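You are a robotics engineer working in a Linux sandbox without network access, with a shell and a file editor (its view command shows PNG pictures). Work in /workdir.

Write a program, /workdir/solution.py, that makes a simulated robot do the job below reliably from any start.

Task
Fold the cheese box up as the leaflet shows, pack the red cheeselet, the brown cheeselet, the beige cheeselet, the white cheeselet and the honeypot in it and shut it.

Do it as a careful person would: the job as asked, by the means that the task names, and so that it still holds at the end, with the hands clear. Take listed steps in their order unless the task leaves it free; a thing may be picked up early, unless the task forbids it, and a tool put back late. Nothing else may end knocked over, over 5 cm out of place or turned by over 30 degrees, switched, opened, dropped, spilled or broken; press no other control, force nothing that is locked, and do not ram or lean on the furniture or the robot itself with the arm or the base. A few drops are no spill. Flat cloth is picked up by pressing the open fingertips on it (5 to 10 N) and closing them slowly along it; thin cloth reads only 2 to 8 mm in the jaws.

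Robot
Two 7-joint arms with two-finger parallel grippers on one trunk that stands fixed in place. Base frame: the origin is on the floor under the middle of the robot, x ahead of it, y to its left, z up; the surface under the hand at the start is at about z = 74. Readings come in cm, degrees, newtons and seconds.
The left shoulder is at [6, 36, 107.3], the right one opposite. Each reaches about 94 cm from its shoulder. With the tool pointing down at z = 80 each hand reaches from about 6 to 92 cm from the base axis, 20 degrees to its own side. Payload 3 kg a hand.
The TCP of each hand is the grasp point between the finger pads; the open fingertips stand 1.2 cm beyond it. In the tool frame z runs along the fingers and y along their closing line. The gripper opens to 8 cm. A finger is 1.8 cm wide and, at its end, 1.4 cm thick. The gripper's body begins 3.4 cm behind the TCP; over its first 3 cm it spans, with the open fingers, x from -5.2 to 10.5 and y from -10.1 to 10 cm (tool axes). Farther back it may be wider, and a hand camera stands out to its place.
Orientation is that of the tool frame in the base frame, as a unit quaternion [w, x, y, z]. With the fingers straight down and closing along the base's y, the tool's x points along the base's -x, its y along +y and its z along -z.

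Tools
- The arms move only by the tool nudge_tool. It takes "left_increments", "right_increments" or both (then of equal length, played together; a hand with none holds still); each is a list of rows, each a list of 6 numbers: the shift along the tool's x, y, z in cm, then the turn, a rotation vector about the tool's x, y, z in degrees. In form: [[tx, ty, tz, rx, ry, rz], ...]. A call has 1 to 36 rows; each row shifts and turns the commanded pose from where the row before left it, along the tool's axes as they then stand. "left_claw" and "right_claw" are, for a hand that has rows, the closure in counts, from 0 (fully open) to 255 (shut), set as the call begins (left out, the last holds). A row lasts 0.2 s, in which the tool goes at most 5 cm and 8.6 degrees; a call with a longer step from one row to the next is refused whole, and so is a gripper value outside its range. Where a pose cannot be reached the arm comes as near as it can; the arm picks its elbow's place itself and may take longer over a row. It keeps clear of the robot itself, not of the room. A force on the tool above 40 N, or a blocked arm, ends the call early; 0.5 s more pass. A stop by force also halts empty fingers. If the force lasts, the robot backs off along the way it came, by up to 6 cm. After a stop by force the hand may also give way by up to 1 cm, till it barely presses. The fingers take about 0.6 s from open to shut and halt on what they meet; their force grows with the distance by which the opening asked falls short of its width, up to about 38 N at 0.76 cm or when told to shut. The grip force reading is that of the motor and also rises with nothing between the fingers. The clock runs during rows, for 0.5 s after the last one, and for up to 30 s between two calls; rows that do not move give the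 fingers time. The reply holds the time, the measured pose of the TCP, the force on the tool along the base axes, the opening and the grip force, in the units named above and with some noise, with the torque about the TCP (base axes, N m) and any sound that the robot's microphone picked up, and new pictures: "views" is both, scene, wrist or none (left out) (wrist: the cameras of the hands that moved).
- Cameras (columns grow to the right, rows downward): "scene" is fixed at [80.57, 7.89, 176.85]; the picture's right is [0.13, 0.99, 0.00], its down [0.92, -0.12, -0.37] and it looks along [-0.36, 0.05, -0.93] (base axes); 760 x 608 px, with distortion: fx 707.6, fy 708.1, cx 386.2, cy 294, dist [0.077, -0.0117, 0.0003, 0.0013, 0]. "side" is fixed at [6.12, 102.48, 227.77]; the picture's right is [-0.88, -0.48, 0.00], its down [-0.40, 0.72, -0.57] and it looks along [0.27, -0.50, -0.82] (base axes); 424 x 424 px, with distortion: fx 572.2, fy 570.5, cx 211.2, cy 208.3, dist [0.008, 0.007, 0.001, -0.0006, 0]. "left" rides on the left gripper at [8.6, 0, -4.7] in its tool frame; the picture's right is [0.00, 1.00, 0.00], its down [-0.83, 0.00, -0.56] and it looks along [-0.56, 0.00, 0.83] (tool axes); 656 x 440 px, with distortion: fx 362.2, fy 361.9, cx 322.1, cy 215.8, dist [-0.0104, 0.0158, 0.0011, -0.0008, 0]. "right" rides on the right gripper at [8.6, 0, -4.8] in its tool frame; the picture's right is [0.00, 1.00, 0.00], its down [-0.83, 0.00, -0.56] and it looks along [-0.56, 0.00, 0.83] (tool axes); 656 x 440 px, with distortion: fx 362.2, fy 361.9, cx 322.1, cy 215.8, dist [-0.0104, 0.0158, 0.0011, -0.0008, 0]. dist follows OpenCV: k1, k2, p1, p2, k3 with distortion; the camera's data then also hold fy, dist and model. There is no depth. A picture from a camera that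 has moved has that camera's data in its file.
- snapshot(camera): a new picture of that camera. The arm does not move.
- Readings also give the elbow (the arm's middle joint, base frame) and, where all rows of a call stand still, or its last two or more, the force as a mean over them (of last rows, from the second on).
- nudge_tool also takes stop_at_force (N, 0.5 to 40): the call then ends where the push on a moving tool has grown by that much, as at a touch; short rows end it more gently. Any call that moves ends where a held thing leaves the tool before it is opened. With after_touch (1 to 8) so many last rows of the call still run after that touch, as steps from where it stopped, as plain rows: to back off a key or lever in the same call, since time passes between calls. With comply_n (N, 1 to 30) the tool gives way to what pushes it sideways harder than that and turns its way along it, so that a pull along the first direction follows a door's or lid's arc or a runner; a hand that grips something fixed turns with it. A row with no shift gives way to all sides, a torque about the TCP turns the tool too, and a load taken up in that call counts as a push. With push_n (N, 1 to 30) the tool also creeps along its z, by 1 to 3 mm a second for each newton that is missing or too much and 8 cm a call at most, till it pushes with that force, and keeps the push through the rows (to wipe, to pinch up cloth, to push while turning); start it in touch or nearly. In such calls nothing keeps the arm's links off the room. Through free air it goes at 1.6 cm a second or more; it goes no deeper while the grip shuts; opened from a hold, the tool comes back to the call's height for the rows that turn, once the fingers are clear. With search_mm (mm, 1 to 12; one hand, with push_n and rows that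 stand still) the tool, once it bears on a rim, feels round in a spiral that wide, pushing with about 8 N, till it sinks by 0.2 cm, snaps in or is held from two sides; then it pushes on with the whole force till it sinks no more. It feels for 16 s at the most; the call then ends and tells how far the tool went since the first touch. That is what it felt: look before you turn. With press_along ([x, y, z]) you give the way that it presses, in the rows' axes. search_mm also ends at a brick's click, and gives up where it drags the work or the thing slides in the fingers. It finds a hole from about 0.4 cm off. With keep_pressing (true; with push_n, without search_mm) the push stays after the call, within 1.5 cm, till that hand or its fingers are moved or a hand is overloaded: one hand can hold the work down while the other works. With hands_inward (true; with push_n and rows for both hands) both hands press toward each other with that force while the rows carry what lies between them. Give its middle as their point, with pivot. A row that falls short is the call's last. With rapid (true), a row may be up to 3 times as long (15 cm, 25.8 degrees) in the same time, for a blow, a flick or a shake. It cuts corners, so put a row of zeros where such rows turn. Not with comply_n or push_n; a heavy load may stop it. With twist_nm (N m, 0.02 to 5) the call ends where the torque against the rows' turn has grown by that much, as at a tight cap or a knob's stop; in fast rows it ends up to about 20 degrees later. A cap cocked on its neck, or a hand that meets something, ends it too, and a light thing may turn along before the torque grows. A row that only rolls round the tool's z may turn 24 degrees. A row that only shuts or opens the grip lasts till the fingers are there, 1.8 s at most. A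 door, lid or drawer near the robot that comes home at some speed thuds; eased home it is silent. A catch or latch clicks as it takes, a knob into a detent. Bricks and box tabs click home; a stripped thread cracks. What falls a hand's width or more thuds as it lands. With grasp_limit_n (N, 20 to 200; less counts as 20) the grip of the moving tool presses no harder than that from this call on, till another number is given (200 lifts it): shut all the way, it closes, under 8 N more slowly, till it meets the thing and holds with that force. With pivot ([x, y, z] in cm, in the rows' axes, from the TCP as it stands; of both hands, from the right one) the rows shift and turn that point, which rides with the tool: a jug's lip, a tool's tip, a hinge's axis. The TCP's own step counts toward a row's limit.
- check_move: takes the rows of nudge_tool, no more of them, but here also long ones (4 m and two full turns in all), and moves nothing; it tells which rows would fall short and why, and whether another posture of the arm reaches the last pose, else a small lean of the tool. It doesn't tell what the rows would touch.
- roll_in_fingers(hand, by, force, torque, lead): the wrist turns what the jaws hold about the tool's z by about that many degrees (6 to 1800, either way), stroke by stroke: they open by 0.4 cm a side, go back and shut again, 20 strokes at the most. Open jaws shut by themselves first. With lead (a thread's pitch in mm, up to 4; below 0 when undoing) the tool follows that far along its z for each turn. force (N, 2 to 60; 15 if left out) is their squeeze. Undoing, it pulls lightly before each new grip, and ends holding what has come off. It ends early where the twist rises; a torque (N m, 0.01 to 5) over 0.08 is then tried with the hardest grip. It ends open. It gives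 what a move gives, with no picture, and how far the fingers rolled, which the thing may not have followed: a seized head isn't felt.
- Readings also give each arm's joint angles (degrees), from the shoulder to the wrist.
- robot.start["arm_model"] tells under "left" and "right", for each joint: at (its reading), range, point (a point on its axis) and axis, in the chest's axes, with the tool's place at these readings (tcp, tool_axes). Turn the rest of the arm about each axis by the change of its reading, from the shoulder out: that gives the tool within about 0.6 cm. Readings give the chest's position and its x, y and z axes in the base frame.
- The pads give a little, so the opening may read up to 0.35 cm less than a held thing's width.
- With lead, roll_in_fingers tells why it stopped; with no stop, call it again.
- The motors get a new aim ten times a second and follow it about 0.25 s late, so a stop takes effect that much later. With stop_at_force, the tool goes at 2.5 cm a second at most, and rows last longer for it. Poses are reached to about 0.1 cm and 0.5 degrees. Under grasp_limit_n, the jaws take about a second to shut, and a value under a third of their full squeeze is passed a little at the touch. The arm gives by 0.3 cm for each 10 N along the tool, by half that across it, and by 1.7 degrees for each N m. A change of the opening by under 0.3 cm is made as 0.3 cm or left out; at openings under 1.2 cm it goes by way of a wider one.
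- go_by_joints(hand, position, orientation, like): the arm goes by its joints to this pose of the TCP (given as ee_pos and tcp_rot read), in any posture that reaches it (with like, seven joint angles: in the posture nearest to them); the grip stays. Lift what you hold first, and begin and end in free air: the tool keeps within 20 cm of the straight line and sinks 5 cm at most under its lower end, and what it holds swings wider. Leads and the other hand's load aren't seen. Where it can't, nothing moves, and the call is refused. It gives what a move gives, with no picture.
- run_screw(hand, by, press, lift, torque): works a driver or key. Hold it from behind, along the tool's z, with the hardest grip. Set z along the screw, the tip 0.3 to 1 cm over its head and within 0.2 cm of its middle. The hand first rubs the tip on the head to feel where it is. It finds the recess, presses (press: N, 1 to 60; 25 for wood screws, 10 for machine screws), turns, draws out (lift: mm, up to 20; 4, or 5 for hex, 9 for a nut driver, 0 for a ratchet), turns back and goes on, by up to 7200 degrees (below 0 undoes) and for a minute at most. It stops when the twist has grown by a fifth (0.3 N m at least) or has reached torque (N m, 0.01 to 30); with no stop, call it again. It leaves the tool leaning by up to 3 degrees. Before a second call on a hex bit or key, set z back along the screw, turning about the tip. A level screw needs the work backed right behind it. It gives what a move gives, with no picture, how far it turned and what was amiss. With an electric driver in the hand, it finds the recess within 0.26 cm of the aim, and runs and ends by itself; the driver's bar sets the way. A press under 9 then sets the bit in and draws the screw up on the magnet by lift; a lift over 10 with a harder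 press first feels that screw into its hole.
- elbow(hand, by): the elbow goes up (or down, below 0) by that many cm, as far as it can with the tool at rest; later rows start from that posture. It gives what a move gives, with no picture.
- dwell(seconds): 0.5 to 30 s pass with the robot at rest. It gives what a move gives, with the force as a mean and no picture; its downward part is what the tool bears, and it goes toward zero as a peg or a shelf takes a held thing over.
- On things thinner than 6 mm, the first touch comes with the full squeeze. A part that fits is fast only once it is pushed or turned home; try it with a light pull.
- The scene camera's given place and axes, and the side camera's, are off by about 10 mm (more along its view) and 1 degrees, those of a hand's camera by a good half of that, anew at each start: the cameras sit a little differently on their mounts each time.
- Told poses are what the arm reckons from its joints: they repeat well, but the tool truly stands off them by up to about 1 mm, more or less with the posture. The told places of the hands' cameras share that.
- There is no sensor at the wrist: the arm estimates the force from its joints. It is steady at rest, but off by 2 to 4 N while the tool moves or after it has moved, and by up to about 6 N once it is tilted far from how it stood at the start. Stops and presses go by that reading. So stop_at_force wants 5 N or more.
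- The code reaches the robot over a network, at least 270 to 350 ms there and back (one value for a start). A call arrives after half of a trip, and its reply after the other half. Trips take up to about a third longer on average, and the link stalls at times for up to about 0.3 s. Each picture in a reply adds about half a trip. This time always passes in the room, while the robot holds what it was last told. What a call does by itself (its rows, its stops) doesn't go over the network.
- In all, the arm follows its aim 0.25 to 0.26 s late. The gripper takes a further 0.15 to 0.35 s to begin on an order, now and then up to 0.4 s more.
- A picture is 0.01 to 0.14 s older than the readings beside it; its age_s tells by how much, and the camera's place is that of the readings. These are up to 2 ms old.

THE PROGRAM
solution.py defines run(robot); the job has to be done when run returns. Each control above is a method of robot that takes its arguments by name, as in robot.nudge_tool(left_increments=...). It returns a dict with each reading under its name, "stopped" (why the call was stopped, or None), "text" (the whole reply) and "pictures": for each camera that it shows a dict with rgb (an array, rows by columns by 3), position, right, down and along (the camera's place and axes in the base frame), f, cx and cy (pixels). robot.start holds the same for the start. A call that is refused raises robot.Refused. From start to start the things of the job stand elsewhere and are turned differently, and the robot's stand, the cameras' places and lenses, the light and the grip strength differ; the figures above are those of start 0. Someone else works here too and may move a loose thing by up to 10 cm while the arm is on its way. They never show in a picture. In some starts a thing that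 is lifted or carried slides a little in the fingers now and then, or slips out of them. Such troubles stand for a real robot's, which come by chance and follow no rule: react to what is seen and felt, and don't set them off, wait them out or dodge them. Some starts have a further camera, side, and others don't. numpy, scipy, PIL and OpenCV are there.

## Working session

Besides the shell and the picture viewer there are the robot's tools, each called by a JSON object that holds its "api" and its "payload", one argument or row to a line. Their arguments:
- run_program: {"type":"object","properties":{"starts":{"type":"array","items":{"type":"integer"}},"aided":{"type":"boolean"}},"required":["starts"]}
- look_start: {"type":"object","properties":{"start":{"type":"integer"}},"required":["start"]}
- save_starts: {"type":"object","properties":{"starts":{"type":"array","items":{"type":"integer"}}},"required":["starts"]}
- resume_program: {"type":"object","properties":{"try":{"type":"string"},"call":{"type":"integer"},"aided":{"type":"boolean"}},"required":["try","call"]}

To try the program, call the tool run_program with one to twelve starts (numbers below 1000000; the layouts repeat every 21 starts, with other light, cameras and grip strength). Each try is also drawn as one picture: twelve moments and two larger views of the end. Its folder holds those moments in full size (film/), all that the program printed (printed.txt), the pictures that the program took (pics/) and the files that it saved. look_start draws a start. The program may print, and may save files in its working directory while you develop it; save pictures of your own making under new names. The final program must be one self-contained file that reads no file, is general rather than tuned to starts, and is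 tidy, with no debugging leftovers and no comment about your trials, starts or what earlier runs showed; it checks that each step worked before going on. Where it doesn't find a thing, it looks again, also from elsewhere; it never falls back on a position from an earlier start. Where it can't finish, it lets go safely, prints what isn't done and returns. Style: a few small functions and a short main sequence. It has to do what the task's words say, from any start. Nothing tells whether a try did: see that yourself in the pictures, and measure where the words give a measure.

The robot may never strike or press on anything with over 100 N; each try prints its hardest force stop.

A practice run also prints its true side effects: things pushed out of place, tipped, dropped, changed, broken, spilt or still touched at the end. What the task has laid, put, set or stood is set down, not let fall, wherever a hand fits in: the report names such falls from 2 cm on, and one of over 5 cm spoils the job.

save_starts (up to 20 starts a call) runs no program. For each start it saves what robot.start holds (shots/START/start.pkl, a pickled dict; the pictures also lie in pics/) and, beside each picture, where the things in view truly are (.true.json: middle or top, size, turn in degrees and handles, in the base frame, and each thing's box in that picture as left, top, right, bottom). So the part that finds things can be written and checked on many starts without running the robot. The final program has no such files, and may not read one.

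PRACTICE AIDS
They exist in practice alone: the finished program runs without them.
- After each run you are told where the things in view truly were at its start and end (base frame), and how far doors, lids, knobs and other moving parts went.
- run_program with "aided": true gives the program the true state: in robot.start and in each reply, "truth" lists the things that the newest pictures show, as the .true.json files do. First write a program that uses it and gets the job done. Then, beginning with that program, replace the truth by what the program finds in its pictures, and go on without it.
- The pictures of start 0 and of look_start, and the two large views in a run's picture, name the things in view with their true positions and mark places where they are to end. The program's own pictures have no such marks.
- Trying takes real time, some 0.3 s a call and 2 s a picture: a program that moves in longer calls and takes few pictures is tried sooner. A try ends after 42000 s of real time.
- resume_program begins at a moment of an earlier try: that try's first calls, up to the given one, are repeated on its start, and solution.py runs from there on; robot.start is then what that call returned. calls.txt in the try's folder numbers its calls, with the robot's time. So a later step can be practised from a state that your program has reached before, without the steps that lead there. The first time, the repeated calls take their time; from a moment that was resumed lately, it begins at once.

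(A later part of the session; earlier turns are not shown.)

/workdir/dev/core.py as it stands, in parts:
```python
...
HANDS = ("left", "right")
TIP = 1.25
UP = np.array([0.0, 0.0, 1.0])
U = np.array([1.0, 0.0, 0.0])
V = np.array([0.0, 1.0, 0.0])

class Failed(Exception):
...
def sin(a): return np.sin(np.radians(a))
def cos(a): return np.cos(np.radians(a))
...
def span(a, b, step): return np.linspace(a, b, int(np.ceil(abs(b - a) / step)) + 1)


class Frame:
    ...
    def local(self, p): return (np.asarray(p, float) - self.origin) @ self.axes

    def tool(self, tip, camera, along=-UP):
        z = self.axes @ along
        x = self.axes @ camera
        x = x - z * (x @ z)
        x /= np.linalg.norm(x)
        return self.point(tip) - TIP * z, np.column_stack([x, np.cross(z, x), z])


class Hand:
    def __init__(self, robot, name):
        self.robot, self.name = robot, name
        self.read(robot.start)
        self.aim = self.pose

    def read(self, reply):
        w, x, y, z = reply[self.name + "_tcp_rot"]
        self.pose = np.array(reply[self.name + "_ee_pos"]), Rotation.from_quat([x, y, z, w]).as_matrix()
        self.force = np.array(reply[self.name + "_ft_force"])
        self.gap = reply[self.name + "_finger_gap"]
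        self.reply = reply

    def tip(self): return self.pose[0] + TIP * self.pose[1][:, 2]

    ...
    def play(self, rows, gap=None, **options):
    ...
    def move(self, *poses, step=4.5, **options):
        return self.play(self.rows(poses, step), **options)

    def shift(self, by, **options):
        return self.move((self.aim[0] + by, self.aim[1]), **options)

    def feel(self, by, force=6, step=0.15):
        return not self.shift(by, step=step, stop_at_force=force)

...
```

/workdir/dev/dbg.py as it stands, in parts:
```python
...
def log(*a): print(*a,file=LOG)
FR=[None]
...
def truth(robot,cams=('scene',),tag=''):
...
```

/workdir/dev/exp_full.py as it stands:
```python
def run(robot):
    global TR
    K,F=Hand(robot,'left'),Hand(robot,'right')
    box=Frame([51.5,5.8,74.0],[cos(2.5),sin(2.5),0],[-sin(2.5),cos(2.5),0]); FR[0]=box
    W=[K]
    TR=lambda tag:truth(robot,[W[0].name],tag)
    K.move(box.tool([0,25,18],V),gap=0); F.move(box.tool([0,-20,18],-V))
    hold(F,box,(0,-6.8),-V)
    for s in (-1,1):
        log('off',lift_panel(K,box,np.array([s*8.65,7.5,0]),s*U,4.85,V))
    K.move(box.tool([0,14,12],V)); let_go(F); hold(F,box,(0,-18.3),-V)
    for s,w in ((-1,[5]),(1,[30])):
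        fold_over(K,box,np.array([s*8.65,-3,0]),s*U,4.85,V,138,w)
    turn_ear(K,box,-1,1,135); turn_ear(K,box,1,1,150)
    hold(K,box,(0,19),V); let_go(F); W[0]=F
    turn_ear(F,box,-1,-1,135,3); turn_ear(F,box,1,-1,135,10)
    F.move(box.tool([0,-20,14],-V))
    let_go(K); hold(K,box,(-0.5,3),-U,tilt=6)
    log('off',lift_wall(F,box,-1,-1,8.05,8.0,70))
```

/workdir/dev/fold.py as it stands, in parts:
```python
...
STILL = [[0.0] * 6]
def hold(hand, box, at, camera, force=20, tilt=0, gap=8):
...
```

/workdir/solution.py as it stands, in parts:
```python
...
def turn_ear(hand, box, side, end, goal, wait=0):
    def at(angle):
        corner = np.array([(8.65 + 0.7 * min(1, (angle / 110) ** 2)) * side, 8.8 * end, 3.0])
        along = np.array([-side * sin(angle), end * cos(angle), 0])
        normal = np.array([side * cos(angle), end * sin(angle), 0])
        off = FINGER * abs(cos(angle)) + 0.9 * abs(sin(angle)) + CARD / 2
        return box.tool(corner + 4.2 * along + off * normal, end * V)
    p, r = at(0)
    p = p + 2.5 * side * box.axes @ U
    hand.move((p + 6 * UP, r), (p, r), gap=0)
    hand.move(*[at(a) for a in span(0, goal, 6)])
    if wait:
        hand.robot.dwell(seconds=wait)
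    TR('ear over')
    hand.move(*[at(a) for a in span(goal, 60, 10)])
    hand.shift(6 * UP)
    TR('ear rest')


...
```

{"api": "run_program", "payload": {
  "starts": [15],
  "aided": true
}}

```text
start 15: the program ran to its end; ended at 212 s after 133 calls; force stops 0; side effects: pw box is still touched; picture: runs/020_start15/film.png
truly, at the start (base frame, cm): cheese box middle [51.5, 5.8, 74.1], turned 3.0 degrees; red cheeselet middle [44.6, 47.6, 75.2], turned 106.0 degrees; cheese box inside top [51.5, 6.0, 74.3], turned 3.0 degrees; brown cheeselet middle [63.6, 48.2, 75.2], turned 24.0 degrees; beige cheeselet middle [75.3, 31.6, 75.2], turned 150.0 degrees; white cheeselet middle [60.9, -23.9, 75.2], turned -144.0 degrees; honeypot middle [79.2, -22.6, 75.5], turned 165.0 degrees; cheese box wall top middle [52.1, -8.6, 74.1], turned to -0.0 degrees (shut 90.0, open 0.0); cheese box front wall middle [52.0, -5.8, 74.1], turned to -0.0 degrees (shut 90.0, open 0.0); cheese box inner wall middle [52.2, -11.3, 74.1], turned to 0.0 degrees (shut 90.0, open 0.0); cheese box left front ear middle [40.9, -6.4, 74.1], turned to -0.0 degrees (shut 90.0, open 0.0); cheese box left lid wing middle [40.4, 28.4, 74.1], turned to 0.0 degrees (shut 90.0, open 0.0); cheese box left side middle [40.4, 5.3, 74.1], turned to 0.0 degrees (shut 90.0, open 0.0); cheese box right front ear middle [63.1, -5.4, 74.1], turned to -0.0 degrees (shut 90.0, open 0.0); cheese box lid middle [50.5, 28.5, 74.1], turned to 0.0 degrees (shut 90.0, open 0.0); cheese box lid flap middle [50.0, 39.1, 74.1], turned to 0.0 degrees (shut 90.0, open 0.0)
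truly, at the end (base frame, cm): cheese box middle [52.2, 5.5, 74.1], turned -1.0 degrees; red cheeselet middle [44.6, 47.6, 75.2], turned 106.0 degrees; cheese box inside top [52.2, 5.7, 74.3], turned -1.0 degrees; brown cheeselet middle [63.6, 48.2, 75.2], turned 24.0 degrees; beige cheeselet middle [75.3, 31.6, 75.2], turned 150.0 degrees; white cheeselet middle [60.9, -23.9, 75.2], turned -144.0 degrees; honeypot middle [79.2, -22.6, 75.5], turned 165.0 degrees; cheese box front wall middle [51.9, -6.1, 74.2], turned to 0.0 degrees (shut 90.0, open 0.0); cheese box wall top middle [51.9, -8.9, 74.2], turned to -0.0 degrees (shut 90.0, open 0.0); cheese box inner wall middle [51.8, -11.6, 74.2], turned to -0.0 degrees (shut 90.0, open 0.0); cheese box left front ear middle [40.8, -5.9, 74.2], turned to 0.0 degrees (shut 90.0, open 0.0); cheese box right front ear middle [63.0, -6.5, 74.2], turned to 0.0 degrees (shut 90.0, open 0.0); cheese box left side middle [41.1, 5.8, 74.2], turned to 0.6 degrees (shut 90.0, open 0.0); cheese box right side middle [63.3, 5.3, 74.1], turned to 0.0 degrees (shut 90.0, open 0.0); cheese box right back ear middle [63.6, 16.9, 74.2], turned to 0.0 degrees (shut 90.0, open 0.0); cheese box back wall middle [52.5, 17.2, 74.1], turned to 0.0 degrees (shut 90.0, open 0.0)
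truly, parts that move: cheese box wall top turns from 90 (shut) to 0 (open) degrees: -0 at the start, -0 to -0 on the way, -0 at the end; cheese box front wall turns from 90 (shut) to 0 (open) degrees: -0 at the start, -0 to -0 on the way, 0 at the end; cheese box inner wall turns from 90 (shut) to 0 (open) degrees: 0 at the start, 0 to 0 on the way, -0 at the end; cheese box left front ear turns from 90 (shut) to 0 (open) degrees: -0 at the start, -0 to -0 on the way, 0 at the end; cheese box left lid wing turns from 90 (shut) to 0 (open) degrees: 0 at the start, 0 to 0 on the way, 0 at the end; cheese box left side turns from 90 (shut) to 0 (open) degrees: 0 at the start, 0 to 10.8 on the way, 0.6 at the end; cheese box right front ear turns from 90 (shut) to 0 (open) degrees: -0 at the start, -0 to -0 on the way, 0 at the end; cheese box lid turns from 90 (shut) to 0 (open) degrees: 0 at the start, 0 to 0 on the way, -0 at the end
```

```bash
cd /workdir && dev/lg | grep RES; dev/lg | grep -E "reach|limit at" | cut -c1-300
```

```text
RES left side y pre 0.35 hit True True z1 0.02 f0 6.0 f1 [-3.08  0.63 -1.6 ] a 9.9 slip [0.04 0.04 0.04]
RES left side y pre 0.6 hit True True z1 0.05 f0 10.9 f1 [-7.94  1.65 -1.5 ] a 9.7 slip [0.05 0.05 0.05]
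RES left side y pre 0.85 hit True True z1 0.06 f0 11.2 f1 [-8.17  0.96 -1.6 ] a 8.7 slip [0.06 0.06 0.06]
RES left side pad pre 0.35 hit False True z1 -0.00 f0 8.1 f1 [-5.56  0.94 -2.7 ] a 10.8 slip [-0.01 -0.01 -0.01]
RES left side pad pre 0.6 hit False True z1 -0.02 f0 9.0 f1 [-7.62  2.03 -2.7 ] a 9.8 slip [-0.03 -0.03 -0.03]
RES right side y pre 0.35 hit False True z1 0.01 f0 -0.6 f1 [1.   0.06 1.  ] a 0.0 slip [1.07 1.07 1.07]
RES right side y pre 0.6 hit False True z1 0.02 f0 0.5 f1 [ 0.11  0.2  -0.3 ] a -0.0 slip [1.06 1.06 1.06]
RES right side pad pre 0.6 hit False True z1 0.03 f0 2.1 f1 [0.42 0.48 0.6 ] a -0.0 slip [1.01 1.01 1.01]
```

```bash
cd /workdir && cat > dev/exp.py <<'E'
def lift_test(hand, box, hinge, out, width, name, preload, face, top=50):
    camera={'y':V,'x':-U,'pad':V}[face]
    tilt=2.6 if face=='pad' else 0
    along=-UP*cos(tilt)-out*sin(tilt)
    off={'y':1.38,'x':0.9,'pad':-4.0}[face]
    pose=lambda reach,h: box.tool(hinge+(reach+off)*out+h*UP,camera,along)
    hand.move(pose(width+0.8,2),gap=8 if face=='pad' else 0); hand.move(pose(width+0.8,0.8))
    hand.feel(-1.2*UP,6)
    z0=hand.tip()[2]
    o=box.axes@out
    hand.shift(0.1*UP)
    hit=hand.feel(-2.2*o,6)
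    p,r=hand.aim
    log('RES edge',name,face,box.local(hand.tip()),hit)
    p=p+(z0-hand.tip()[2])*UP
    at=lambda a:(p-width*o+(width-preload)*(cos(a)*o+sin(a)*UP),r)
    for g in (0,6,12,18,24,30,38,46,54):
        ok=hand.move(at(g),step=0.3)
        T=truth(hand.robot,[hand.name])
        a=T.get('cheese box '+name,{}).get('now',0)
        log('RES',g,ok,'F',hand.force@box.axes,'a',a,'slip %.2f'%(hand.tip()[2]-z0-width*sin(a)),'oF',np.array(hand.reply['right_ft_force']),np.array(hand.reply['right_moment']))
        if not ok: break
    hand.shift(1.2*o+0.5*UP); hand.shift(5*UP)

def run(robot):
    K,F=Hand(robot,'left'),Hand(robot,'right')
    box=Frame([51.5,5.8,74.0],[cos(2.5),sin(2.5),0],[-sin(2.5),cos(2.5),0]); FR[0]=box
    K.move(box.tool([0,25,18],V),gap=0); F.move(box.tool([0,-20,18],-V))
    hold(F,box,(0,-6.8),-V,force=24)
    for s,name,tests in ((-1,'left side',((0.45,'pad'),)),(1,'right side',((0.45,'y'),))):
        K.move(box.tool([s*16,8,10],V))
        for pre,face in tests:
            lift_test(K,box,np.array([s*8.65,8,0]),s*U,4.85,name,pre,face)
            F.read(K.reply)
            if F.force[2]<10:
                F.aim=F.pose; F.play(STILL*4,push_n=24,keep_pressing=True)
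        K.shift(6*UP)
E
dev/mk
```

```text
(no output)
```

{"api": "run_program", "payload": {
  "starts": [15],
  "aided": true
}}

```text
start 15: the program ran to its end; ended at 83 s after 63 calls; force stops 0; side effects: pw box is still touched; picture: runs/021_start15/film.png
truly, at the start (base frame, cm): cheese box middle [51.5, 5.8, 74.1], turned 3.0 degrees; red cheeselet middle [44.6, 47.6, 75.2], turned 106.0 degrees; cheese box inside top [51.5, 6.0, 74.3], turned 3.0 degrees; brown cheeselet middle [63.6, 48.2, 75.2], turned 24.0 degrees; beige cheeselet middle [75.3, 31.6, 75.2], turned 150.0 degrees; white cheeselet middle [60.9, -23.9, 75.2], turned -144.0 degrees; honeypot middle [79.2, -22.6, 75.5], turned 165.0 degrees; cheese box wall top middle [52.1, -8.6, 74.1], turned to -0.0 degrees (shut 90.0, open 0.0); cheese box front wall middle [52.0, -5.8, 74.1], turned to -0.0 degrees (shut 90.0, open 0.0); cheese box inner wall middle [52.2, -11.3, 74.1], turned to 0.0 degrees (shut 90.0, open 0.0); cheese box left front ear middle [40.9, -6.4, 74.1], turned to -0.0 degrees (shut 90.0, open 0.0); cheese box left lid wing middle [40.4, 28.4, 74.1], turned to 0.0 degrees (shut 90.0, open 0.0); cheese box left side middle [40.4, 5.3, 74.1], turned to 0.0 degrees (shut 90.0, open 0.0); cheese box right front ear middle [63.1, -5.4, 74.1], turned to -0.0 degrees (shut 90.0, open 0.0); cheese box lid middle [50.5, 28.5, 74.1], turned to 0.0 degrees (shut 90.0, open 0.0); cheese box lid flap middle [50.0, 39.1, 74.1], turned to 0.0 degrees (shut 90.0, open 0.0)
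truly, at the end (base frame, cm): cheese box middle [51.3, 5.8, 74.1], turned 4.0 degrees; red cheeselet middle [44.6, 47.6, 75.2], turned 106.0 degrees; cheese box inside top [51.3, 6.0, 74.3], turned 4.0 degrees; brown cheeselet middle [63.6, 48.2, 75.2], turned 24.0 degrees; beige cheeselet middle [75.3, 31.6, 75.2], turned 150.0 degrees; white cheeselet middle [60.9, -23.9, 75.2], turned -144.0 degrees; honeypot middle [79.2, -22.6, 75.5], turned 165.0 degrees; cheese box front wall middle [52.1, -5.8, 74.2], turned to 0.1 degrees (shut 90.0, open 0.0); cheese box wall top middle [52.2, -8.5, 74.2], turned to -0.0 degrees (shut 90.0, open 0.0); cheese box inner wall middle [52.4, -11.3, 74.2], turned to -0.0 degrees (shut 90.0, open 0.0); cheese box right front ear middle [63.0, -5.2, 74.9], turned to 0.0 degrees (shut 90.0, open 0.0); cheese box left front ear middle [41.0, -6.6, 74.2], turned to 0.1 degrees (shut 90.0, open 0.0); cheese box right side middle [62.3, 6.5, 74.9], turned to 18.5 degrees (shut 90.0, open 0.0); cheese box left side middle [40.2, 5.1, 74.2], turned to 0.0 degrees (shut 90.0, open 0.0); cheese box right back ear middle [61.5, 18.1, 74.9], turned to 0.0 degrees (shut 90.0, open 0.0); cheese box back wall middle [50.6, 17.5, 74.1], turned to 0.0 degrees (shut 90.0, open 0.0)
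truly, parts that move: cheese box wall top turns from 90 (shut) to 0 (open) degrees: -0 at the start, -0 to -0 on the way, -0 at the end; cheese box front wall turns from 90 (shut) to 0 (open) degrees: -0 at the start, -0 to 0.1 on the way, 0.1 at the end; cheese box inner wall turns from 90 (shut) to 0 (open) degrees: 0 at the start, 0 to 0 on the way, -0 at the end; cheese box left front ear turns from 90 (shut) to 0 (open) degrees: -0 at the start, -0 to 0.1 on the way, 0.1 at the end; cheese box left lid wing turns from 90 (shut) to 0 (open) degrees: 0 at the start, 0 to 0 on the way, 0 at the end; cheese box left side turns from 90 (shut) to 0 (open) degrees: 0 at the start, 0 to 8.9 on the way, 0 at the end; cheese box right front ear turns from 90 (shut) to 0 (open) degrees: -0 at the start, -0 to -0 on the way, 0 at the end; cheese box lid turns from 90 (shut) to 0 (open) degrees: 0 at the start, 0 to 0 on the way, -0 at the end
```

```bash
cd /workdir && dev/lg | grep RES; dev/lg | grep -E "reach|limit at" | cut -c1-300
```

```text
RES edge left side pad [-9.45  8.04  0.29] True
RES 0 True F [-6.69  0.39  2.1 ] a -0.0 slip -0.03 oF [ 0.  -0.2 22.9] [-0.02  0.28 -0.44]
RES 6 True F [-5.19  0.43 -1.3 ] a 4.3 slip -0.01 oF [ 0.1 -0.1 23.1] [-0.04  0.28 -0.47]
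RES 12 True F [-6.29  0.37 -1.7 ] a 8.9 slip -0.01 oF [ 0.5  0.1 22.8] [-0.03  0.29 -0.54]
RES 18 True F [-0.13 -0.79 -1.6 ] a -0.0 slip 1.39 oF [ 0.5  0.  23. ] [-0.03  0.3  -0.54]
RES 24 True F [ 0.46 -0.92 -0.8 ] a -0.0 slip 1.81 oF [ 0.2  0.1 23.2] [-0.05  0.28 -0.55]
RES 30 True F [-0.26 -1.39  0.4 ] a 0.0 slip 2.21 oF [ 0.4 -0.1 23. ] [-0.03  0.28 -0.51]
RES 38 True F [-0.02 -0.5   0.1 ] a 0.0 slip 2.73 oF [ 0.2 -0.1 23.4] [-0.05  0.28 -0.49]
RES 46 True F [-0.81 -0.26 -0.1 ] a 0.0 slip 3.13 oF [ 0.4 -0.1 23. ] [-0.04  0.3  -0.49]
RES 54 True F [ 0.12  0.4  -0.3 ] a 0.0 slip 3.51 oF [ 0.6  0.1 22.6] [-0.03  0.31 -0.49]
RES edge right side y [14.84  8.06  0.12] True
RES 0 True F [6.65 0.91 0.4 ] a -0.0 slip 0.04 oF [-1.3 -1.6 25.1] [0.09 0.31 0.13]
RES 6 True F [ 6.44  0.72 -1.2 ] a 3.6 slip 0.05 oF [-2.1 -1.8 25.8] [0.08 0.32 0.25]
RES 12 True F [ 5.02  0.38 -1.8 ] a 8.6 slip 0.04 oF [-2.  -1.7 24.5] [0.09 0.25 0.32]
RES 18 True F [ 7.31  2.28 -3.9 ] a 12.9 slip 0.06 oF [-2.  -1.6 23.9] [0.09 0.28 0.35]
RES 24 True F [ 8.71  2.42 -3.2 ] a 17.8 slip 0.08 oF [-2.3 -1.8 24.2] [0.08 0.3  0.37]
RES 30 True F [ 8.37  1.44 -2.7 ] a 23.3 slip 0.10 oF [-2.5 -1.6 24.2] [0.09 0.28 0.42]
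RES 38 True F [ 6.36  3.53 -0.6 ] a 30.3 slip 0.17 oF [-2.7 -1.8 24.3] [0.09 0.26 0.45]
RES 46 True F [8.43 2.74 0.8 ] a 37.1 slip 0.19 oF [-2.6 -1.7 24.1] [0.09 0.3  0.46]
RES 54 True F [7.96 3.46 1.4 ] a 44.4 slip 0.19 oF [-2.5 -1.6 24. ] [0.09 0.32 0.45]
```

```bash
cd /workdir
cat > dev/exp.py <<'E'
def run(robot):
    L,R=Hand(robot,'left'),Hand(robot,'right')
    w=Frame([0,0,74.0],U,V); FR[0]=w
    for near,far,s in ((R,L,1),(L,R,-1)):
        far.move(w.tool([55,s*30,14],s*V),gap=0)
        for ncam,fcam in ((-U,s*V),(-s*V,U)):
            near.move(w.tool([42,-s*20,14],ncam)); near.move(w.tool([42,-s*3,8],ncam))
            res=[]
            for dx in (0,8,14,17,20,24):
                far.move(w.tool([42+dx,s*24,8],fcam))
                far.move(w.tool([42+dx,-s*6,8],fcam),step=1.5)
                res.append(s*far.tip()[1]+3)
                far.move(w.tool([42+dx,s*24,8],fcam))
            log('RES far',far.name,'nearcam',ncam,'farcam',fcam,np.array(res),far.reply[far.name+'_elbow'],far.reply[near.name+'_elbow'])
        near.move(w.tool([45,-s*30,14],-s*V))
E
dev/mk
```

```text
(no output)
```

{"api": "run_program", "payload": {
  "starts": [15]
}}

```text
start 15: the program ran to its end; ended at 238 s after 84 calls; force stops 4, the hardest at 55 N; side effects: none; picture: runs/022_start15/film.png
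truly, at the start (base frame, cm): cheese box middle [51.5, 5.8, 74.1], turned 3.0 degrees; red cheeselet middle [44.6, 47.6, 75.2], turned 106.0 degrees; cheese box inside top [51.5, 6.0, 74.3], turned 3.0 degrees; brown cheeselet middle [63.6, 48.2, 75.2], turned 24.0 degrees; beige cheeselet middle [75.3, 31.6, 75.2], turned 150.0 degrees; white cheeselet middle [60.9, -23.9, 75.2], turned -144.0 degrees; honeypot middle [79.2, -22.6, 75.5], turned 165.0 degrees; cheese box wall top middle [52.1, -8.6, 74.1], turned to -0.0 degrees (shut 90.0, open 0.0); cheese box front wall middle [52.0, -5.8, 74.1], turned to -0.0 degrees (shut 90.0, open 0.0); cheese box inner wall middle [52.2, -11.3, 74.1], turned to 0.0 degrees (shut 90.0, open 0.0); cheese box left front ear middle [40.9, -6.4, 74.1], turned to -0.0 degrees (shut 90.0, open 0.0); cheese box left lid wing middle [40.4, 28.4, 74.1], turned to 0.0 degrees (shut 90.0, open 0.0); cheese box left side middle [40.4, 5.3, 74.1], turned to 0.0 degrees (shut 90.0, open 0.0); cheese box right front ear middle [63.1, -5.4, 74.1], turned to -0.0 degrees (shut 90.0, open 0.0); cheese box lid middle [50.5, 28.5, 74.1], turned to 0.0 degrees (shut 90.0, open 0.0); cheese box lid flap middle [50.0, 39.1, 74.1], turned to 0.0 degrees (shut 90.0, open 0.0)
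truly, at the end (base frame, cm): cheese box middle [51.5, 5.8, 74.1], turned 3.0 degrees; red cheeselet middle [44.6, 47.6, 75.2], turned 106.0 degrees; cheese box inside top [51.5, 6.0, 74.3], turned 3.0 degrees; brown cheeselet middle [63.6, 48.2, 75.2], turned 24.0 degrees; beige cheeselet middle [75.3, 31.6, 75.2], turned 150.0 degrees; white cheeselet middle [60.9, -23.9, 75.2], turned -144.0 degrees; honeypot middle [79.2, -22.6, 75.5], turned 165.0 degrees; cheese box back wall middle [51.0, 17.4, 74.1], turned to -0.0 degrees (shut 90.0, open 0.0); cheese box lid middle [50.5, 28.5, 74.1], turned to 0.0 degrees (shut 90.0, open 0.0); cheese box right back ear middle [62.1, 17.9, 74.1], turned to 0.0 degrees (shut 90.0, open 0.0); cheese box right lid wing middle [60.6, 29.3, 74.1], turned to 0.0 degrees (shut 90.0, open 0.0); cheese box left lid wing middle [40.4, 28.4, 74.1], turned to 0.0 degrees (shut 90.0, open 0.0); cheese box left back ear middle [39.9, 16.9, 74.1], turned to 0.0 degrees (shut 90.0, open 0.0); cheese box lid flap middle [50.0, 39.1, 74.1], turned to 0.0 degrees (shut 90.0, open 0.0); cheese box right side middle [62.6, 6.3, 74.1], turned to 0.0 degrees (shut 90.0, open 0.0); cheese box left side middle [40.4, 5.3, 74.1], turned to 0.0 degrees (shut 90.0, open 0.0)
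truly, parts that move: cheese box wall top turns from 90 (shut) to 0 (open) degrees: -0 at the start, -0 to -0 on the way, -0 at the end; cheese box front wall turns from 90 (shut) to 0 (open) degrees: -0 at the start, -0 to -0 on the way, -0 at the end; cheese box inner wall turns from 90 (shut) to 0 (open) degrees: 0 at the start, 0 to 0 on the way, 0 at the end; cheese box left front ear turns from 90 (shut) to 0 (open) degrees: -0 at the start, -0 to -0 on the way, -0 at the end; cheese box left lid wing turns from 90 (shut) to 0 (open) degrees: 0 at the start, 0 to 0 on the way, 0 at the end; cheese box left side turns from 90 (shut) to 0 (open) degrees: 0 at the start, 0 to 0 on the way, 0 at the end; cheese box right front ear turns from 90 (shut) to 0 (open) degrees: -0 at the start, -0 to -0 on the way, -0 at the end; cheese box lid turns from 90 (shut) to 0 (open) degrees: 0 at the start, 0 to 0 on the way, 0 at the end
```

```bash
cd /workdir && dev/lg | grep RES; dev/lg | grep -E "limit at|blocked" | cut -c1-300;  dev/lg | grep -o -E "\(row [0-9]+: [^;]*" | sed 's/row [0-9]*//' | sort | uniq -c
```

```text
RES far left nearcam [-1. -0. -0.] farcam [0. 1. 0.] [13.19  7.71 -1.42 -3.04 -2.97 -2.91] [31.51, 54.99, 114.58] [19.41, -26.99, 135.69]
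RES far left nearcam [-0. -1. -0.] farcam [1. 0. 0.] [10.17  3.99 -2.64 -2.67 -2.61 -2.48] [31.29, 55.59, 113.72] [20.59, -29.5, 135.8]
RES far right nearcam [-1. -0. -0.] farcam [-0. -1. -0.] [2.97 4.03 4.78 5.21 5.65 6.14] [30.01, -37.41, 129.41] [26.41, 61.5, 107.39]
RES far right nearcam [0. 1. 0.] farcam [1. 0. 0.] [2.97 4.04 4.76 5.26 5.59 6.12] [29.88, -43.13, 128.39] [26.41, 61.49, 107.39]
t14.6 L 21 tip [42.28 10.19  7.72] err [ 0.29 16.25 -0.28] r2.8 F [-3.4  4.3  2.1] g0.00 oF [ 1.6 -4.5 -0.6] STOP row 12 (right hand): the force on the tool passed its limit at 5  
t21.6 L 21 tip [50.43  4.71  7.67] err [ 0.44 10.75 -0.33] r4.8 F [ 0.3 -1.1 -0.8] g0.00 oF [ 0.  -1.5 -1.3] STOP row 16 (right hand): the force on the tool passed its limit at 5  
t73.1 L 21 tip [42.28  7.17  7.69] err [ 0.28 13.19 -0.31] r1.1 F [-3.1  5.9  4.6] g0.00 oF [ 3.8 -6.3 -3. ] STOP row 14 (right hand): the force on the tool passed its limit at 5  
t80.4 L 21 tip [50.37  0.99  7.6 ] err [ 0.37  7.02 -0.4 ] r1.6 F [ 0.3 -1.8  0.8] g0.56 oF [ 0.1 -0.8 -0.5] STOP row 19 (left hand): the force on the tool passed its limit at 54  ['left hand out of reach, approached as far as the arm can: row 19 (row 19: the arm would meet the other arm; short by 1
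      5 (: joint 7 at its end (1 is at the shoulder)
      3 (: the arm would meet the other arm
```

```bash
cd /workdir
python3 - <<'E'
s=open('dev/core.py').read()
s=s.replace('''        self.robot, self.name = robot, name
''','''        self.robot, self.name = robot, name
        self.side = 1 if name == "left" else -1
''')
s+='''
    def rise(self, height):
        self.aim = self.pose if self.pressing else self.aim
        if self.pressing:
            self.pressing = False
            self.shift(1.5 * UP, step=0.8)
            self.aim = self.pose
        lack = TABLE + height + TIP - self.aim[0][2]
        if lack > 0.1:
            self.shift(lack * UP)

    def park(self, height=13):
        self.rise(height)
        p, r = self.aim
        if self.side * p[1] < PARK:
            self.move((np.array([p[0], self.side * PARK, p[2]]), r))

    def reach(self, pose, height=13, **options):
        p, r = pose
        self.rise(height)
        here, now = self.aim
        top = np.array([p[0], p[1], max(TABLE + height + TIP, p[2])])
        way = [(top, r), pose]
        if np.trace(now.T @ r) < 2.7 or abs(here[0] - p[0]) > 12:
            self.park(height)
            here = self.aim[0]
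            way.insert(0, (np.array([p[0], here[1], top[2]]), r))
            if now[:, 0] @ r[:, 0] < -0.5:
                way.insert(0, (here, Frame([0, 0, 0], U, V).tool([0, 0, 0], self.side * V)[1]))
        return self.move(*way, **options)
'''
s=s.replace("TIP = 1.25\n","TIP = 1.25\nTABLE = 74.0\nPARK = 28\n").replace("        self.aim = self.pose\n\n    def read","        self.aim = self.pose\n        self.pressing = False\n\n    def read")
open('dev/core.py','w').write(s)
s=open('dev/dbg.py').read()
s+='''
def _pts(p,r):
    B=[(-3,3,-10.1,10.1,-10.5,-3.4),(-5.2,10.5,-2.6,2.6,-9,-3.4),(-5.5,5.5,-5.5,5.5,-25,-10.5)]
    return B,p,r
def clearance(a,b):
    best=99
    for (B1,p1,r1),(B2,p2,r2) in ((_pts(*a),_pts(*b)),(_pts(*b),_pts(*a))):
        P=np.array([[x,y,z] for c in B1 for x in np.linspace(c[0],c[1],5) for y in np.linspace(c[2],c[3],7) for z in np.linspace(c[4],c[5],4)])
        Q=(P@r1.T+p1-p2)@r2
        for c in B2:
            lo,hi=np.array(c[0::2]),np.array(c[1::2])
            best=min(best,np.linalg.norm(np.maximum(0,np.maximum(lo-Q,Q-hi)),axis=1).min())
    return best
_rows=Hand.rows
def rows(self,poses,step):
    o='left' if self.name=='right' else 'right'
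    rp=LAST[0] or self.reply
    w,x,y,z=rp[o+'_tcp_rot']; other=np.array(rp[o+'_ee_pos']),Rotation.from_quat([x,y,z,w]).as_matrix()
    prev=self.aim; m=99
    for q in poses:
        if min(np.linalg.norm(q[0]-other[0]),np.linalg.norm(prev[0]-other[0]))<45:
            n=int(np.linalg.norm(q[0]-prev[0])/2.5)+1
            m=min([m]+[clearance((prev[0]+(q[0]-prev[0])*(i+1)/n,q[1]),other) for i in range(n)])
        prev=q
    if m<1.5: log('RES CLEARANCE %.1f'%m,self.name,FR[0].local(poses[-1][0]))
    if m<0.2: raise Failed('hands would touch')
    return _rows(self,poses,step)
Hand.rows=rows
LAST=[None]
_read=Hand.read
def read(self,reply):
    LAST[0]=reply; _read(self,reply)
Hand.read=read
'''
open('dev/dbg.py','w').write(s)
E
cat > dev/fold.py <<'E'

CARD = 0.3
FINGER = 1.38
STILL = [[0.0] * 6]


def hold(hand, box, at, camera, force=22, tilt=0, gap=8):
    along = camera * sin(tilt) - UP * cos(tilt)
    hand.reach(box.tool([at[0], at[1], 1.0], camera, along), gap=gap)
    if not hand.feel(-1.5 * UP):
        raise Failed("no card")
    down = (hand.aim[1].T @ -UP).round(3).tolist()
    hand.play(STILL * 4, push_n=force, keep_pressing=True, press_along=down)
    for _ in range(2):
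        give = hand.rows([(hand.aim[0] + hand.force * [0.02, 0.02, 0], hand.aim[1])], 1)
        hand.play(give + STILL * 2, push_n=force, keep_pressing=True, press_along=down)
    hand.pressing = True


def lift_panel(hand, box, hinge, out, width, camera, top=55, preload=0.5):
    start = hinge + (width + FINGER + 0.7) * out
    hand.reach(box.tool(start + 0.6 * UP, camera), gap=0)
    hand.feel(-1.1 * UP)
    floor = hand.tip()[2]
    hand.shift(0.1 * UP)
    o = box.axes @ out
    hand.feel(-1.6 * o)
    off = (box.local(hand.tip()) - hinge) @ out - FINGER - width
    p, r = hand.aim
    p = p + (floor - hand.tip()[2]) * UP
    at = lambda a: (p - width * o + (width - preload) * (cos(a) * o + sin(a) * UP), r)
    hand.move(at(0), step=0.2)
    hand.move(*[at(a) for a in span(3, top, 3)])
    TR('lifted')
    hand.move(*[at(a) for a in span(top, top * 0.55, 6)])
    hand.shift(1.2 * o + 0.6 * UP, step=0.5)
    return off


def fold_over(hand, box, hinge, out, width, camera, goal, wait, start=20):
    def at(angle, radius, drop=0.0):
        reach = radius * cos(angle) + CARD / 2 * sin(angle) + FINGER
        height = radius * sin(angle) + CARD / 2 * (1 - cos(angle)) - drop
        return box.tool(hinge + reach * out + max(height, 0.2) * UP, camera)
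    hand.reach(at(start, width + 0.8, 1.4), gap=0)
    hand.move(*[at(a, width, 1.1) for a in span(start, 90, 5)], *[at(a, width - 1.1) for a in span(95, goal, 5)])
    if wait:
        hand.robot.dwell(seconds=wait)
    TR('over')
    hand.move(*[at(a, width - 1.1) for a in span(goal, 90, 8)], at(60, width, 1.1))
    hand.shift(6 * UP)
    TR('rest')


def turn_ear(hand, box, side, end, goal, wait=0):
    def at(angle):
        corner = np.array([(8.65 + 0.7 * min(1, (angle / 110) ** 2)) * side, 8.8 * end, 3.0])
        along = np.array([-side * sin(angle), end * cos(angle), 0])
        normal = np.array([side * cos(angle), end * sin(angle), 0])
        off = FINGER * abs(cos(angle)) + 0.9 * abs(sin(angle)) + CARD / 2
        return box.tool(corner + 4.2 * along + off * normal, end * V)
    p, r = at(0)
    hand.reach((p + 2.5 * side * box.axes @ U, r), gap=0)
    hand.move(*[at(a) for a in span(0, goal, 6)])
    if wait:
        hand.robot.dwell(seconds=wait)
    TR('ear over')
    hand.move(*[at(a) for a in span(goal, 60, 10)])
    hand.shift(6 * UP)
    TR('ear rest')
E
cat > dev/exp.py <<'E'
def run(robot):
    global TR
    K,F=Hand(robot,'left'),Hand(robot,'right'); L,R=K,F
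    box=Frame([51.5,5.8,74.0],[cos(2.5),sin(2.5),0],[-sin(2.5),cos(2.5),0]); FR[0]=box
    W=[K]
    TR=lambda tag:truth(robot,[W[0].name],tag)
    L.park(); R.park()
    hold(L,box,(4.5,2),U); W[0]=R
    log('off',lift_panel(R,box,np.array([-8.65,-2,0]),-U,4.85,-V))
    R.park(); L.park()
    hold(R,box,(-4.5,-2),-U); W[0]=L
    log('off',lift_panel(L,box,np.array([8.65,2,0]),U,4.85,V))
    L.park(); hold(F,box,(0,-18.3),-V)
    for s,w in ((1,5),(-1,30)):
        fold_over(K,box,np.array([s*8.65,-3,0]),s*U,4.85,V,138,w)
    turn_ear(K,box,-1,1,135); turn_ear(K,box,1,1,150)
    hold(K,box,(0,19),V); W[0]=F
    turn_ear(F,box,-1,-1,135,3); turn_ear(F,box,1,-1,135,10)
    F.park()
    hold(K,box,(0,12.4),-U)
    log('off',lift_panel(F,box,np.array([0,-9.15,0]),-V,10.3,-U,top=55,preload=0.4))
    TR('rest')
E
dev/mk
```

```text
(no output)
```

{"api": "run_program", "payload": {
  "starts": [15],
  "aided": true
}}

```text
start 15: the program ran to its end; ended at 316 s after 119 calls; force stops 0; side effects: pw box is still touched; pw box lid is still touched; picture: runs/023_start15/film.png
truly, at the start (base frame, cm): cheese box middle [51.5, 5.8, 74.1], turned 3.0 degrees; red cheeselet middle [44.6, 47.6, 75.2], turned 106.0 degrees; cheese box inside top [51.5, 6.0, 74.3], turned 3.0 degrees; brown cheeselet middle [63.6, 48.2, 75.2], turned 24.0 degrees; beige cheeselet middle [75.3, 31.6, 75.2], turned 150.0 degrees; white cheeselet middle [60.9, -23.9, 75.2], turned -144.0 degrees; honeypot middle [79.2, -22.6, 75.5], turned 165.0 degrees; cheese box wall top middle [52.1, -8.6, 74.1], turned to -0.0 degrees (shut 90.0, open 0.0); cheese box front wall middle [52.0, -5.8, 74.1], turned to -0.0 degrees (shut 90.0, open 0.0); cheese box inner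 wall middle [52.2, -11.3, 74.1], turned to 0.0 degrees (shut 90.0, open 0.0); cheese box left front ear middle [40.9, -6.4, 74.1], turned to -0.0 degrees (shut 90.0, open 0.0); cheese box left lid wing middle [40.4, 28.4, 74.1], turned to 0.0 degrees (shut 90.0, open 0.0); cheese box left side middle [40.4, 5.3, 74.1], turned to 0.0 degrees (shut 90.0, open 0.0); cheese box right front ear middle [63.1, -5.4, 74.1], turned to -0.0 degrees (shut 90.0, open 0.0); cheese box lid middle [50.5, 28.5, 74.1], turned to 0.0 degrees (shut 90.0, open 0.0); cheese box lid flap middle [50.0, 39.1, 74.1], turned to 0.0 degrees (shut 90.0, open 0.0)
truly, at the end (base frame, cm): cheese box middle [51.1, 5.9, 74.1], turned 3.0 degrees; red cheeselet middle [44.6, 47.6, 75.2], turned 106.0 degrees; cheese box inside top [51.1, 6.1, 74.3], turned 3.0 degrees; brown cheeselet middle [63.6, 48.2, 75.2], turned 24.0 degrees; beige cheeselet middle [75.3, 31.6, 75.2], turned 150.0 degrees; white cheeselet middle [60.9, -23.9, 75.2], turned -144.0 degrees; honeypot middle [79.2, -22.6, 75.5], turned 165.0 degrees; cheese box back wall middle [50.4, 17.5, 74.1], turned to -0.0 degrees (shut 90.0, open 0.0); cheese box inner wall middle [52.0, -10.9, 76.6], turned to 0.7 degrees (shut 90.0, open 0.0); cheese box right back ear middle [57.3, 15.4, 77.3], turned to 82.4 degrees (shut 90.0, open 0.0); cheese box wall top middle [51.8, -8.3, 75.7], turned to 0.6 degrees (shut 90.0, open 0.0); cheese box front wall middle [51.7, -5.6, 74.9], turned to 17.0 degrees (shut 90.0, open 0.0); cheese box lid middle [49.8, 28.6, 74.1], turned to 0.0 degrees (shut 90.0, open 0.0); cheese box left back ear middle [39.3, 16.8, 74.2], turned to -0.0 degrees (shut 90.0, open 0.0); cheese box right front ear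 middle [58.1, -2.6, 77.4], turned to 88.5 degrees (shut 90.0, open 0.0); cheese box right lid wing middle [59.9, 29.5, 74.2], turned to 0.1 degrees (shut 90.0, open 0.0)
truly, parts that move: cheese box wall top turns from 90 (shut) to 0 (open) degrees: -0 at the start, -0.1 to 14.9 on the way, 0.6 at the end; cheese box front wall turns from 90 (shut) to 0 (open) degrees: -0 at the start, -0 to 40.6 on the way, 17 at the end; cheese box inner wall turns from 90 (shut) to 0 (open) degrees: 0 at the start, 0 to 13.7 on the way, 0.7 at the end; cheese box left front ear turns from 90 (shut) to 0 (open) degrees: -0 at the start, -0 to -0 on the way, 0 at the end; cheese box left lid wing turns from 90 (shut) to 0 (open) degrees: 0 at the start, 0 to 0.1 on the way, 0.1 at the end; cheese box left side turns from 90 (shut) to 0 (open) degrees: 0 at the start, 0 to 0.8 on the way, 0.8 at the end; cheese box right front ear turns from 90 (shut) to 0 (open) degrees: -0 at the start, -0 to 149.7 on the way, 88.5 at the end; cheese box lid turns from 90 (shut) to 0 (open) degrees: 0 at the start, 0 to 0 on the way, 0 at the end
```

```bash
cd /workdir && dev/tr; dev/lg | grep -E "reach|limit at" | cut -c1-300
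```

```text
t33.9 R 19 tip [-13.86 -9.53 16.27] err [-1.84 -0.04 0.74] r0.1 F [-0.44 -0.88 -1.6 ] g0.00 oF [-2.24 1.4 22.6 ] 
 TRUTH lifted [51.5, 5.8, 74.1] 3.0 0
t38.1 R 3 tip [-16.26 -9.47 15.5 ] err [-1.79 0.02 0.74] r0.1 F [-0.29 0.31 -0.4 ] g0.00 oF [-1.74 1.38 21.9 ] 
off 0.8385754588810164
t78.3 L 19 tip [12.78 2.13 3.74] err [0.35 0.01 0.24] r0.2 F [8.48 1.73 3.3 ] g0.00 oF [-3.25 -1.16 21. ] 
 TRUTH lifted [51.2, 5.9, 74.1] 3.0 0 LS=0.8 RS=49.8
t82.3 L 3 tip [14.85 1.99 2.75] err [-0.03 -0.12 0.02] r0.3 F [ 0.79 -0.33 0.5 ] g0.00 oF [-3.36 -1.25 21.2 ] 
off -0.09531016114290214
t114.9 L 25 tip [ 7.44 -3.16 3.13] err [ 0.11 -0.16 0.36] r0.4 F [ 0.99 -0.24 5.6 ] g0.00 oF [-1.85 -1.02 22. ] 
 TRUTH over [51.1, 5.9, 74.1] 3.0 0 LS=0.8 RS=127.1
t125.8 L 2 tip [12.64 -3.17 9.09] err [ 0.07 -0.17 -0.09] r0.4 F [ 0.2 -0.01 0.5 ] g0.00 oF [-2.05 -1.01 22.4 ] 
 TRUTH rest [51.1, 5.9, 74.2] 3.0 0 LS=0.8 RS=74.1
t140.3 L 25 tip [-7.34 -3.3 2.85] err [ 0.01 -0.3 0.08] r0.3 F [-1.06 -1.36 1.4 ] g0.00 oF [-1.45 -1.04 21. ] 
 TRUTH over [51.1, 5.9, 74.2] 3.0 0 LS=0.8 RS=74.1
t175.6 L 2 tip [-12.61 -3.27 9.33] err [-0.02 -0.27 0.15] r0.3 F [-0.21 -0.19 0.1 ] g0.00 oF [-1.66 -1.33 21.8 ] 
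 TRUTH rest [51.1, 5.9, 74.2] 3.0 0 LS=0.8 RS=74.1
t186.6 L 24 tip [-5.14 6.89 3.11] err [-0. -0.19 0.11] r0.3 F [-0.72 -0.47 0.1 ] g0.00 oF [-1.06 -1.26 22. ] 
 TRUTH ear over [51.1, 5.9, 74.2] 3.0 0 LS=0.8
t191.1 L 2 tip [-6.02 12.15 9.16] err [ 0.02 -0.15 0.16] r0.4 F [0.65 1.17 0.2 ] g0.00 oF [-0.67 -1.67 21.6 ] 
 TRUTH ear rest [51.1, 5.9, 74.2] 3.0 0
t205.5 L 26 tip [5.64 5.88 3.08] err [-0.05 -0.18 0.08] r0.3 F [ 0.6 -0.03 0.9 ] g0.00 oF [-1.25 -1.05 22.4 ] 
 TRUTH ear over [51.1, 5.9, 74.2] 3.0 0 RBE=154.6 RS=69.2
t210.1 L 2 tip [ 6.06 12.14 9.15] err [ 0.03 -0.17 0.15] r0.3 F [ 0.7 -0.03 0. ] g0.00 oF [-0.77 -1.57 22. ] 
 TRUTH ear rest [51.1, 5.9, 74.2] 3.0 0 RBE=82.5 RS=68.2
t235.9 R 24 tip [-5.01 -7.04 2.96] err [ 0.12 0.05 -0.04] r0.4 F [ 0.89 -0.34 1.4 ] g0.00 oF [-0.33 -0.59 21.2 ] 
 TRUTH ear over [51.1, 5.9, 74.2] 3.0 0 LS=0.8 RBE=82.5
t244.3 R 2 tip [ -5.87 -12.21 9.03] err [0.15 0.1 0.03] r0.2 F [0.54 0.98 0.8 ] g0.00 oF [-0.49 0.22 21.3 ] 
 TRUTH ear rest [51.1, 5.9, 74.2] 3.0 0 RBE=82.5
t258.1 R 24 tip [ 5.33 -6.88 3.06] err [0.19 0.2 0.06] r0.3 F [-0.34 -0.89 2.5 ] g0.00 oF [-0.32 -0.49 21.2 ] 
 TRUTH ear over [51.1, 5.9, 74.2] 3.0 0 RBE=82.5 RFE=148.9 RS=88.7
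t274.2 R 2 tip [ 6.07 -12.18 9.04] err [0.03 0.13 0.04] r0.4 F [0.44 0.98 0.5 ] g0.00 oF [-0.41 -0.18 21.1 ] 
 TRUTH ear rest [51.1, 5.9, 74.2] 3.0 0 RBE=82.5 RFE=88.5
t310.7 R 19 tip [ 0. -16.16 8.2 ] err [-0.03 -0.12 0.09] r0.2 F [-2.49 -4.4 5. ] g0.00 oF [ 0.3 2.29 22.5 ] 
 TRUTH lifted [51.1, 5.9, 74.1] 3.0 0 FW=40.6 IW=13.7 RBE=82.4 RFE=88.5 WT=14.9
t315.0 R 3 tip [ 0.02 -20.08 5.61] err [-0.01 0.03 0.02] r0.1 F [-0.48 0.42 0.3 ] g0.00 oF [-0.1 2.31 23.2 ] 
off -0.16614367632754323
 TRUTH rest [51.1, 5.9, 74.1] 3.0 0 FW=17.0 IW=0.7 RBE=82.4 RFE=88.5 WT=0.6
t21.0 R 22 tip [-15.96  -9.49  13.01] err [-0.39 -7.49 12.41] r0.3 F [ 0.9  -0.04 -0.7 ] g0.00 oF [-2.44  1.51 22.8 ]   ['right hand out of reach, approached as far as the arm can: row 18 (row 18: the arm would meet the other arm; short by 3.1 cm and 0.0 degrees)']
```

```bash
cd /workdir && cp dev/exp.py dev/exp_full.py && cat > dev/exp.py <<'E'
def elbow(hand,z):
    now=hand.reply[hand.name+'_elbow'][2]
    if abs(now-z)>2: hand.read(hand.robot.elbow(hand=hand.name,by=z-now))
def run(robot):
    L,R=Hand(robot,'left'),Hand(robot,'right')
    w=Frame([0,0,74.0],U,V); FR[0]=w
    L.park(); R.park()
    for far,near in ((L,R),(R,L)):
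      s=far.side
      for ez in (None,120):
        for y0 in (-12,12):
            for H,M,hp,mp in ((far,near,w.tool([56,y0+2*s,4],U),w.tool([38.5,y0-2*s,4],-s*V)),(near,far,w.tool([47,y0-2*s,4],-U),w.tool([64.5,y0+2*s,4],s*V))):
                a=H.reach(hp,height=10)
                if ez: elbow(H,ez)
                b=M.reach(mp,height=12)
                log('RES far',far.name,'ez',ez,'y0',y0,'holder',H.name,a,b,(M.pose[0]-mp[0]),np.array(M.reply['left_elbow']).round(),np.array(M.reply['right_elbow']).round())
                M.park(10); H.park()
                if ez: elbow(H,136)
E
dev/mk
```

```text
(no output)
```

{"api": "run_program", "payload": {
  "starts": [15],
  "aided": true
}}

```text
start 15: the program ran to its end; ended at 306 s after 108 calls; force stops 0; side effects: none; picture: runs/024_start15/film.png
truly, at the start (base frame, cm): cheese box middle [51.5, 5.8, 74.1], turned 3.0 degrees; red cheeselet middle [44.6, 47.6, 75.2], turned 106.0 degrees; cheese box inside top [51.5, 6.0, 74.3], turned 3.0 degrees; brown cheeselet middle [63.6, 48.2, 75.2], turned 24.0 degrees; beige cheeselet middle [75.3, 31.6, 75.2], turned 150.0 degrees; white cheeselet middle [60.9, -23.9, 75.2], turned -144.0 degrees; honeypot middle [79.2, -22.6, 75.5], turned 165.0 degrees; cheese box wall top middle [52.1, -8.6, 74.1], turned to -0.0 degrees (shut 90.0, open 0.0); cheese box front wall middle [52.0, -5.8, 74.1], turned to -0.0 degrees (shut 90.0, open 0.0); cheese box inner wall middle [52.2, -11.3, 74.1], turned to 0.0 degrees (shut 90.0, open 0.0); cheese box left front ear middle [40.9, -6.4, 74.1], turned to -0.0 degrees (shut 90.0, open 0.0); cheese box left lid wing middle [40.4, 28.4, 74.1], turned to 0.0 degrees (shut 90.0, open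 0.0); cheese box left side middle [40.4, 5.3, 74.1], turned to 0.0 degrees (shut 90.0, open 0.0); cheese box right front ear middle [63.1, -5.4, 74.1], turned to -0.0 degrees (shut 90.0, open 0.0); cheese box lid middle [50.5, 28.5, 74.1], turned to 0.0 degrees (shut 90.0, open 0.0); cheese box lid flap middle [50.0, 39.1, 74.1], turned to 0.0 degrees (shut 90.0, open 0.0)
truly, at the end (base frame, cm): cheese box middle [51.5, 5.8, 74.1], turned 3.0 degrees; red cheeselet middle [44.6, 47.6, 75.2], turned 106.0 degrees; cheese box inside top [51.5, 6.0, 74.3], turned 3.0 degrees; brown cheeselet middle [63.6, 48.2, 75.2], turned 24.0 degrees; beige cheeselet middle [75.3, 31.6, 75.2], turned 150.0 degrees; white cheeselet middle [60.9, -23.9, 75.2], turned -144.0 degrees; honeypot middle [79.2, -22.6, 75.5], turned 165.0 degrees; cheese box lid middle [50.5, 28.5, 74.1], turned to 0.0 degrees (shut 90.0, open 0.0); cheese box left lid wing middle [40.4, 28.4, 74.1], turned to 0.0 degrees (shut 90.0, open 0.0); cheese box back wall middle [51.0, 17.4, 74.1], turned to -0.0 degrees (shut 90.0, open 0.0); cheese box lid flap middle [50.0, 39.1, 74.1], turned to 0.0 degrees (shut 90.0, open 0.0); cheese box left back ear middle [39.9, 16.9, 74.1], turned to 0.0 degrees (shut 90.0, open 0.0); cheese box right lid wing middle [60.6, 29.3, 74.1], turned to 0.0 degrees (shut 90.0, open 0.0); cheese box right back ear middle [62.1, 17.9, 74.1], turned to 0.0 degrees (shut 90.0, open 0.0); cheese box inner wall middle [52.2, -11.3, 74.1], turned to 0.0 degrees (shut 90.0, open 0.0); cheese box right front ear middle [63.1, -5.4, 74.1], turned to -0.0 degrees (shut 90.0, open 0.0)
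truly, parts that move: cheese box wall top turns from 90 (shut) to 0 (open) degrees: -0 at the start, -0 to -0 on the way, -0 at the end; cheese box front wall turns from 90 (shut) to 0 (open) degrees: -0 at the start, -0 to -0 on the way, -0 at the end; cheese box inner wall turns from 90 (shut) to 0 (open) degrees: 0 at the start, 0 to 0 on the way, 0 at the end; cheese box left front ear turns from 90 (shut) to 0 (open) degrees: -0 at the start, -0 to -0 on the way, -0 at the end; cheese box left lid wing turns from 90 (shut) to 0 (open) degrees: 0 at the start, 0 to 0 on the way, 0 at the end; cheese box left side turns from 90 (shut) to 0 (open) degrees: 0 at the start, 0 to 0 on the way, 0 at the end; cheese box right front ear turns from 90 (shut) to 0 (open) degrees: -0 at the start, -0 to -0 on the way, -0 at the end; cheese box lid turns from 90 (shut) to 0 (open) degrees: 0 at the start, 0 to 0 on the way, 0 at the end
```

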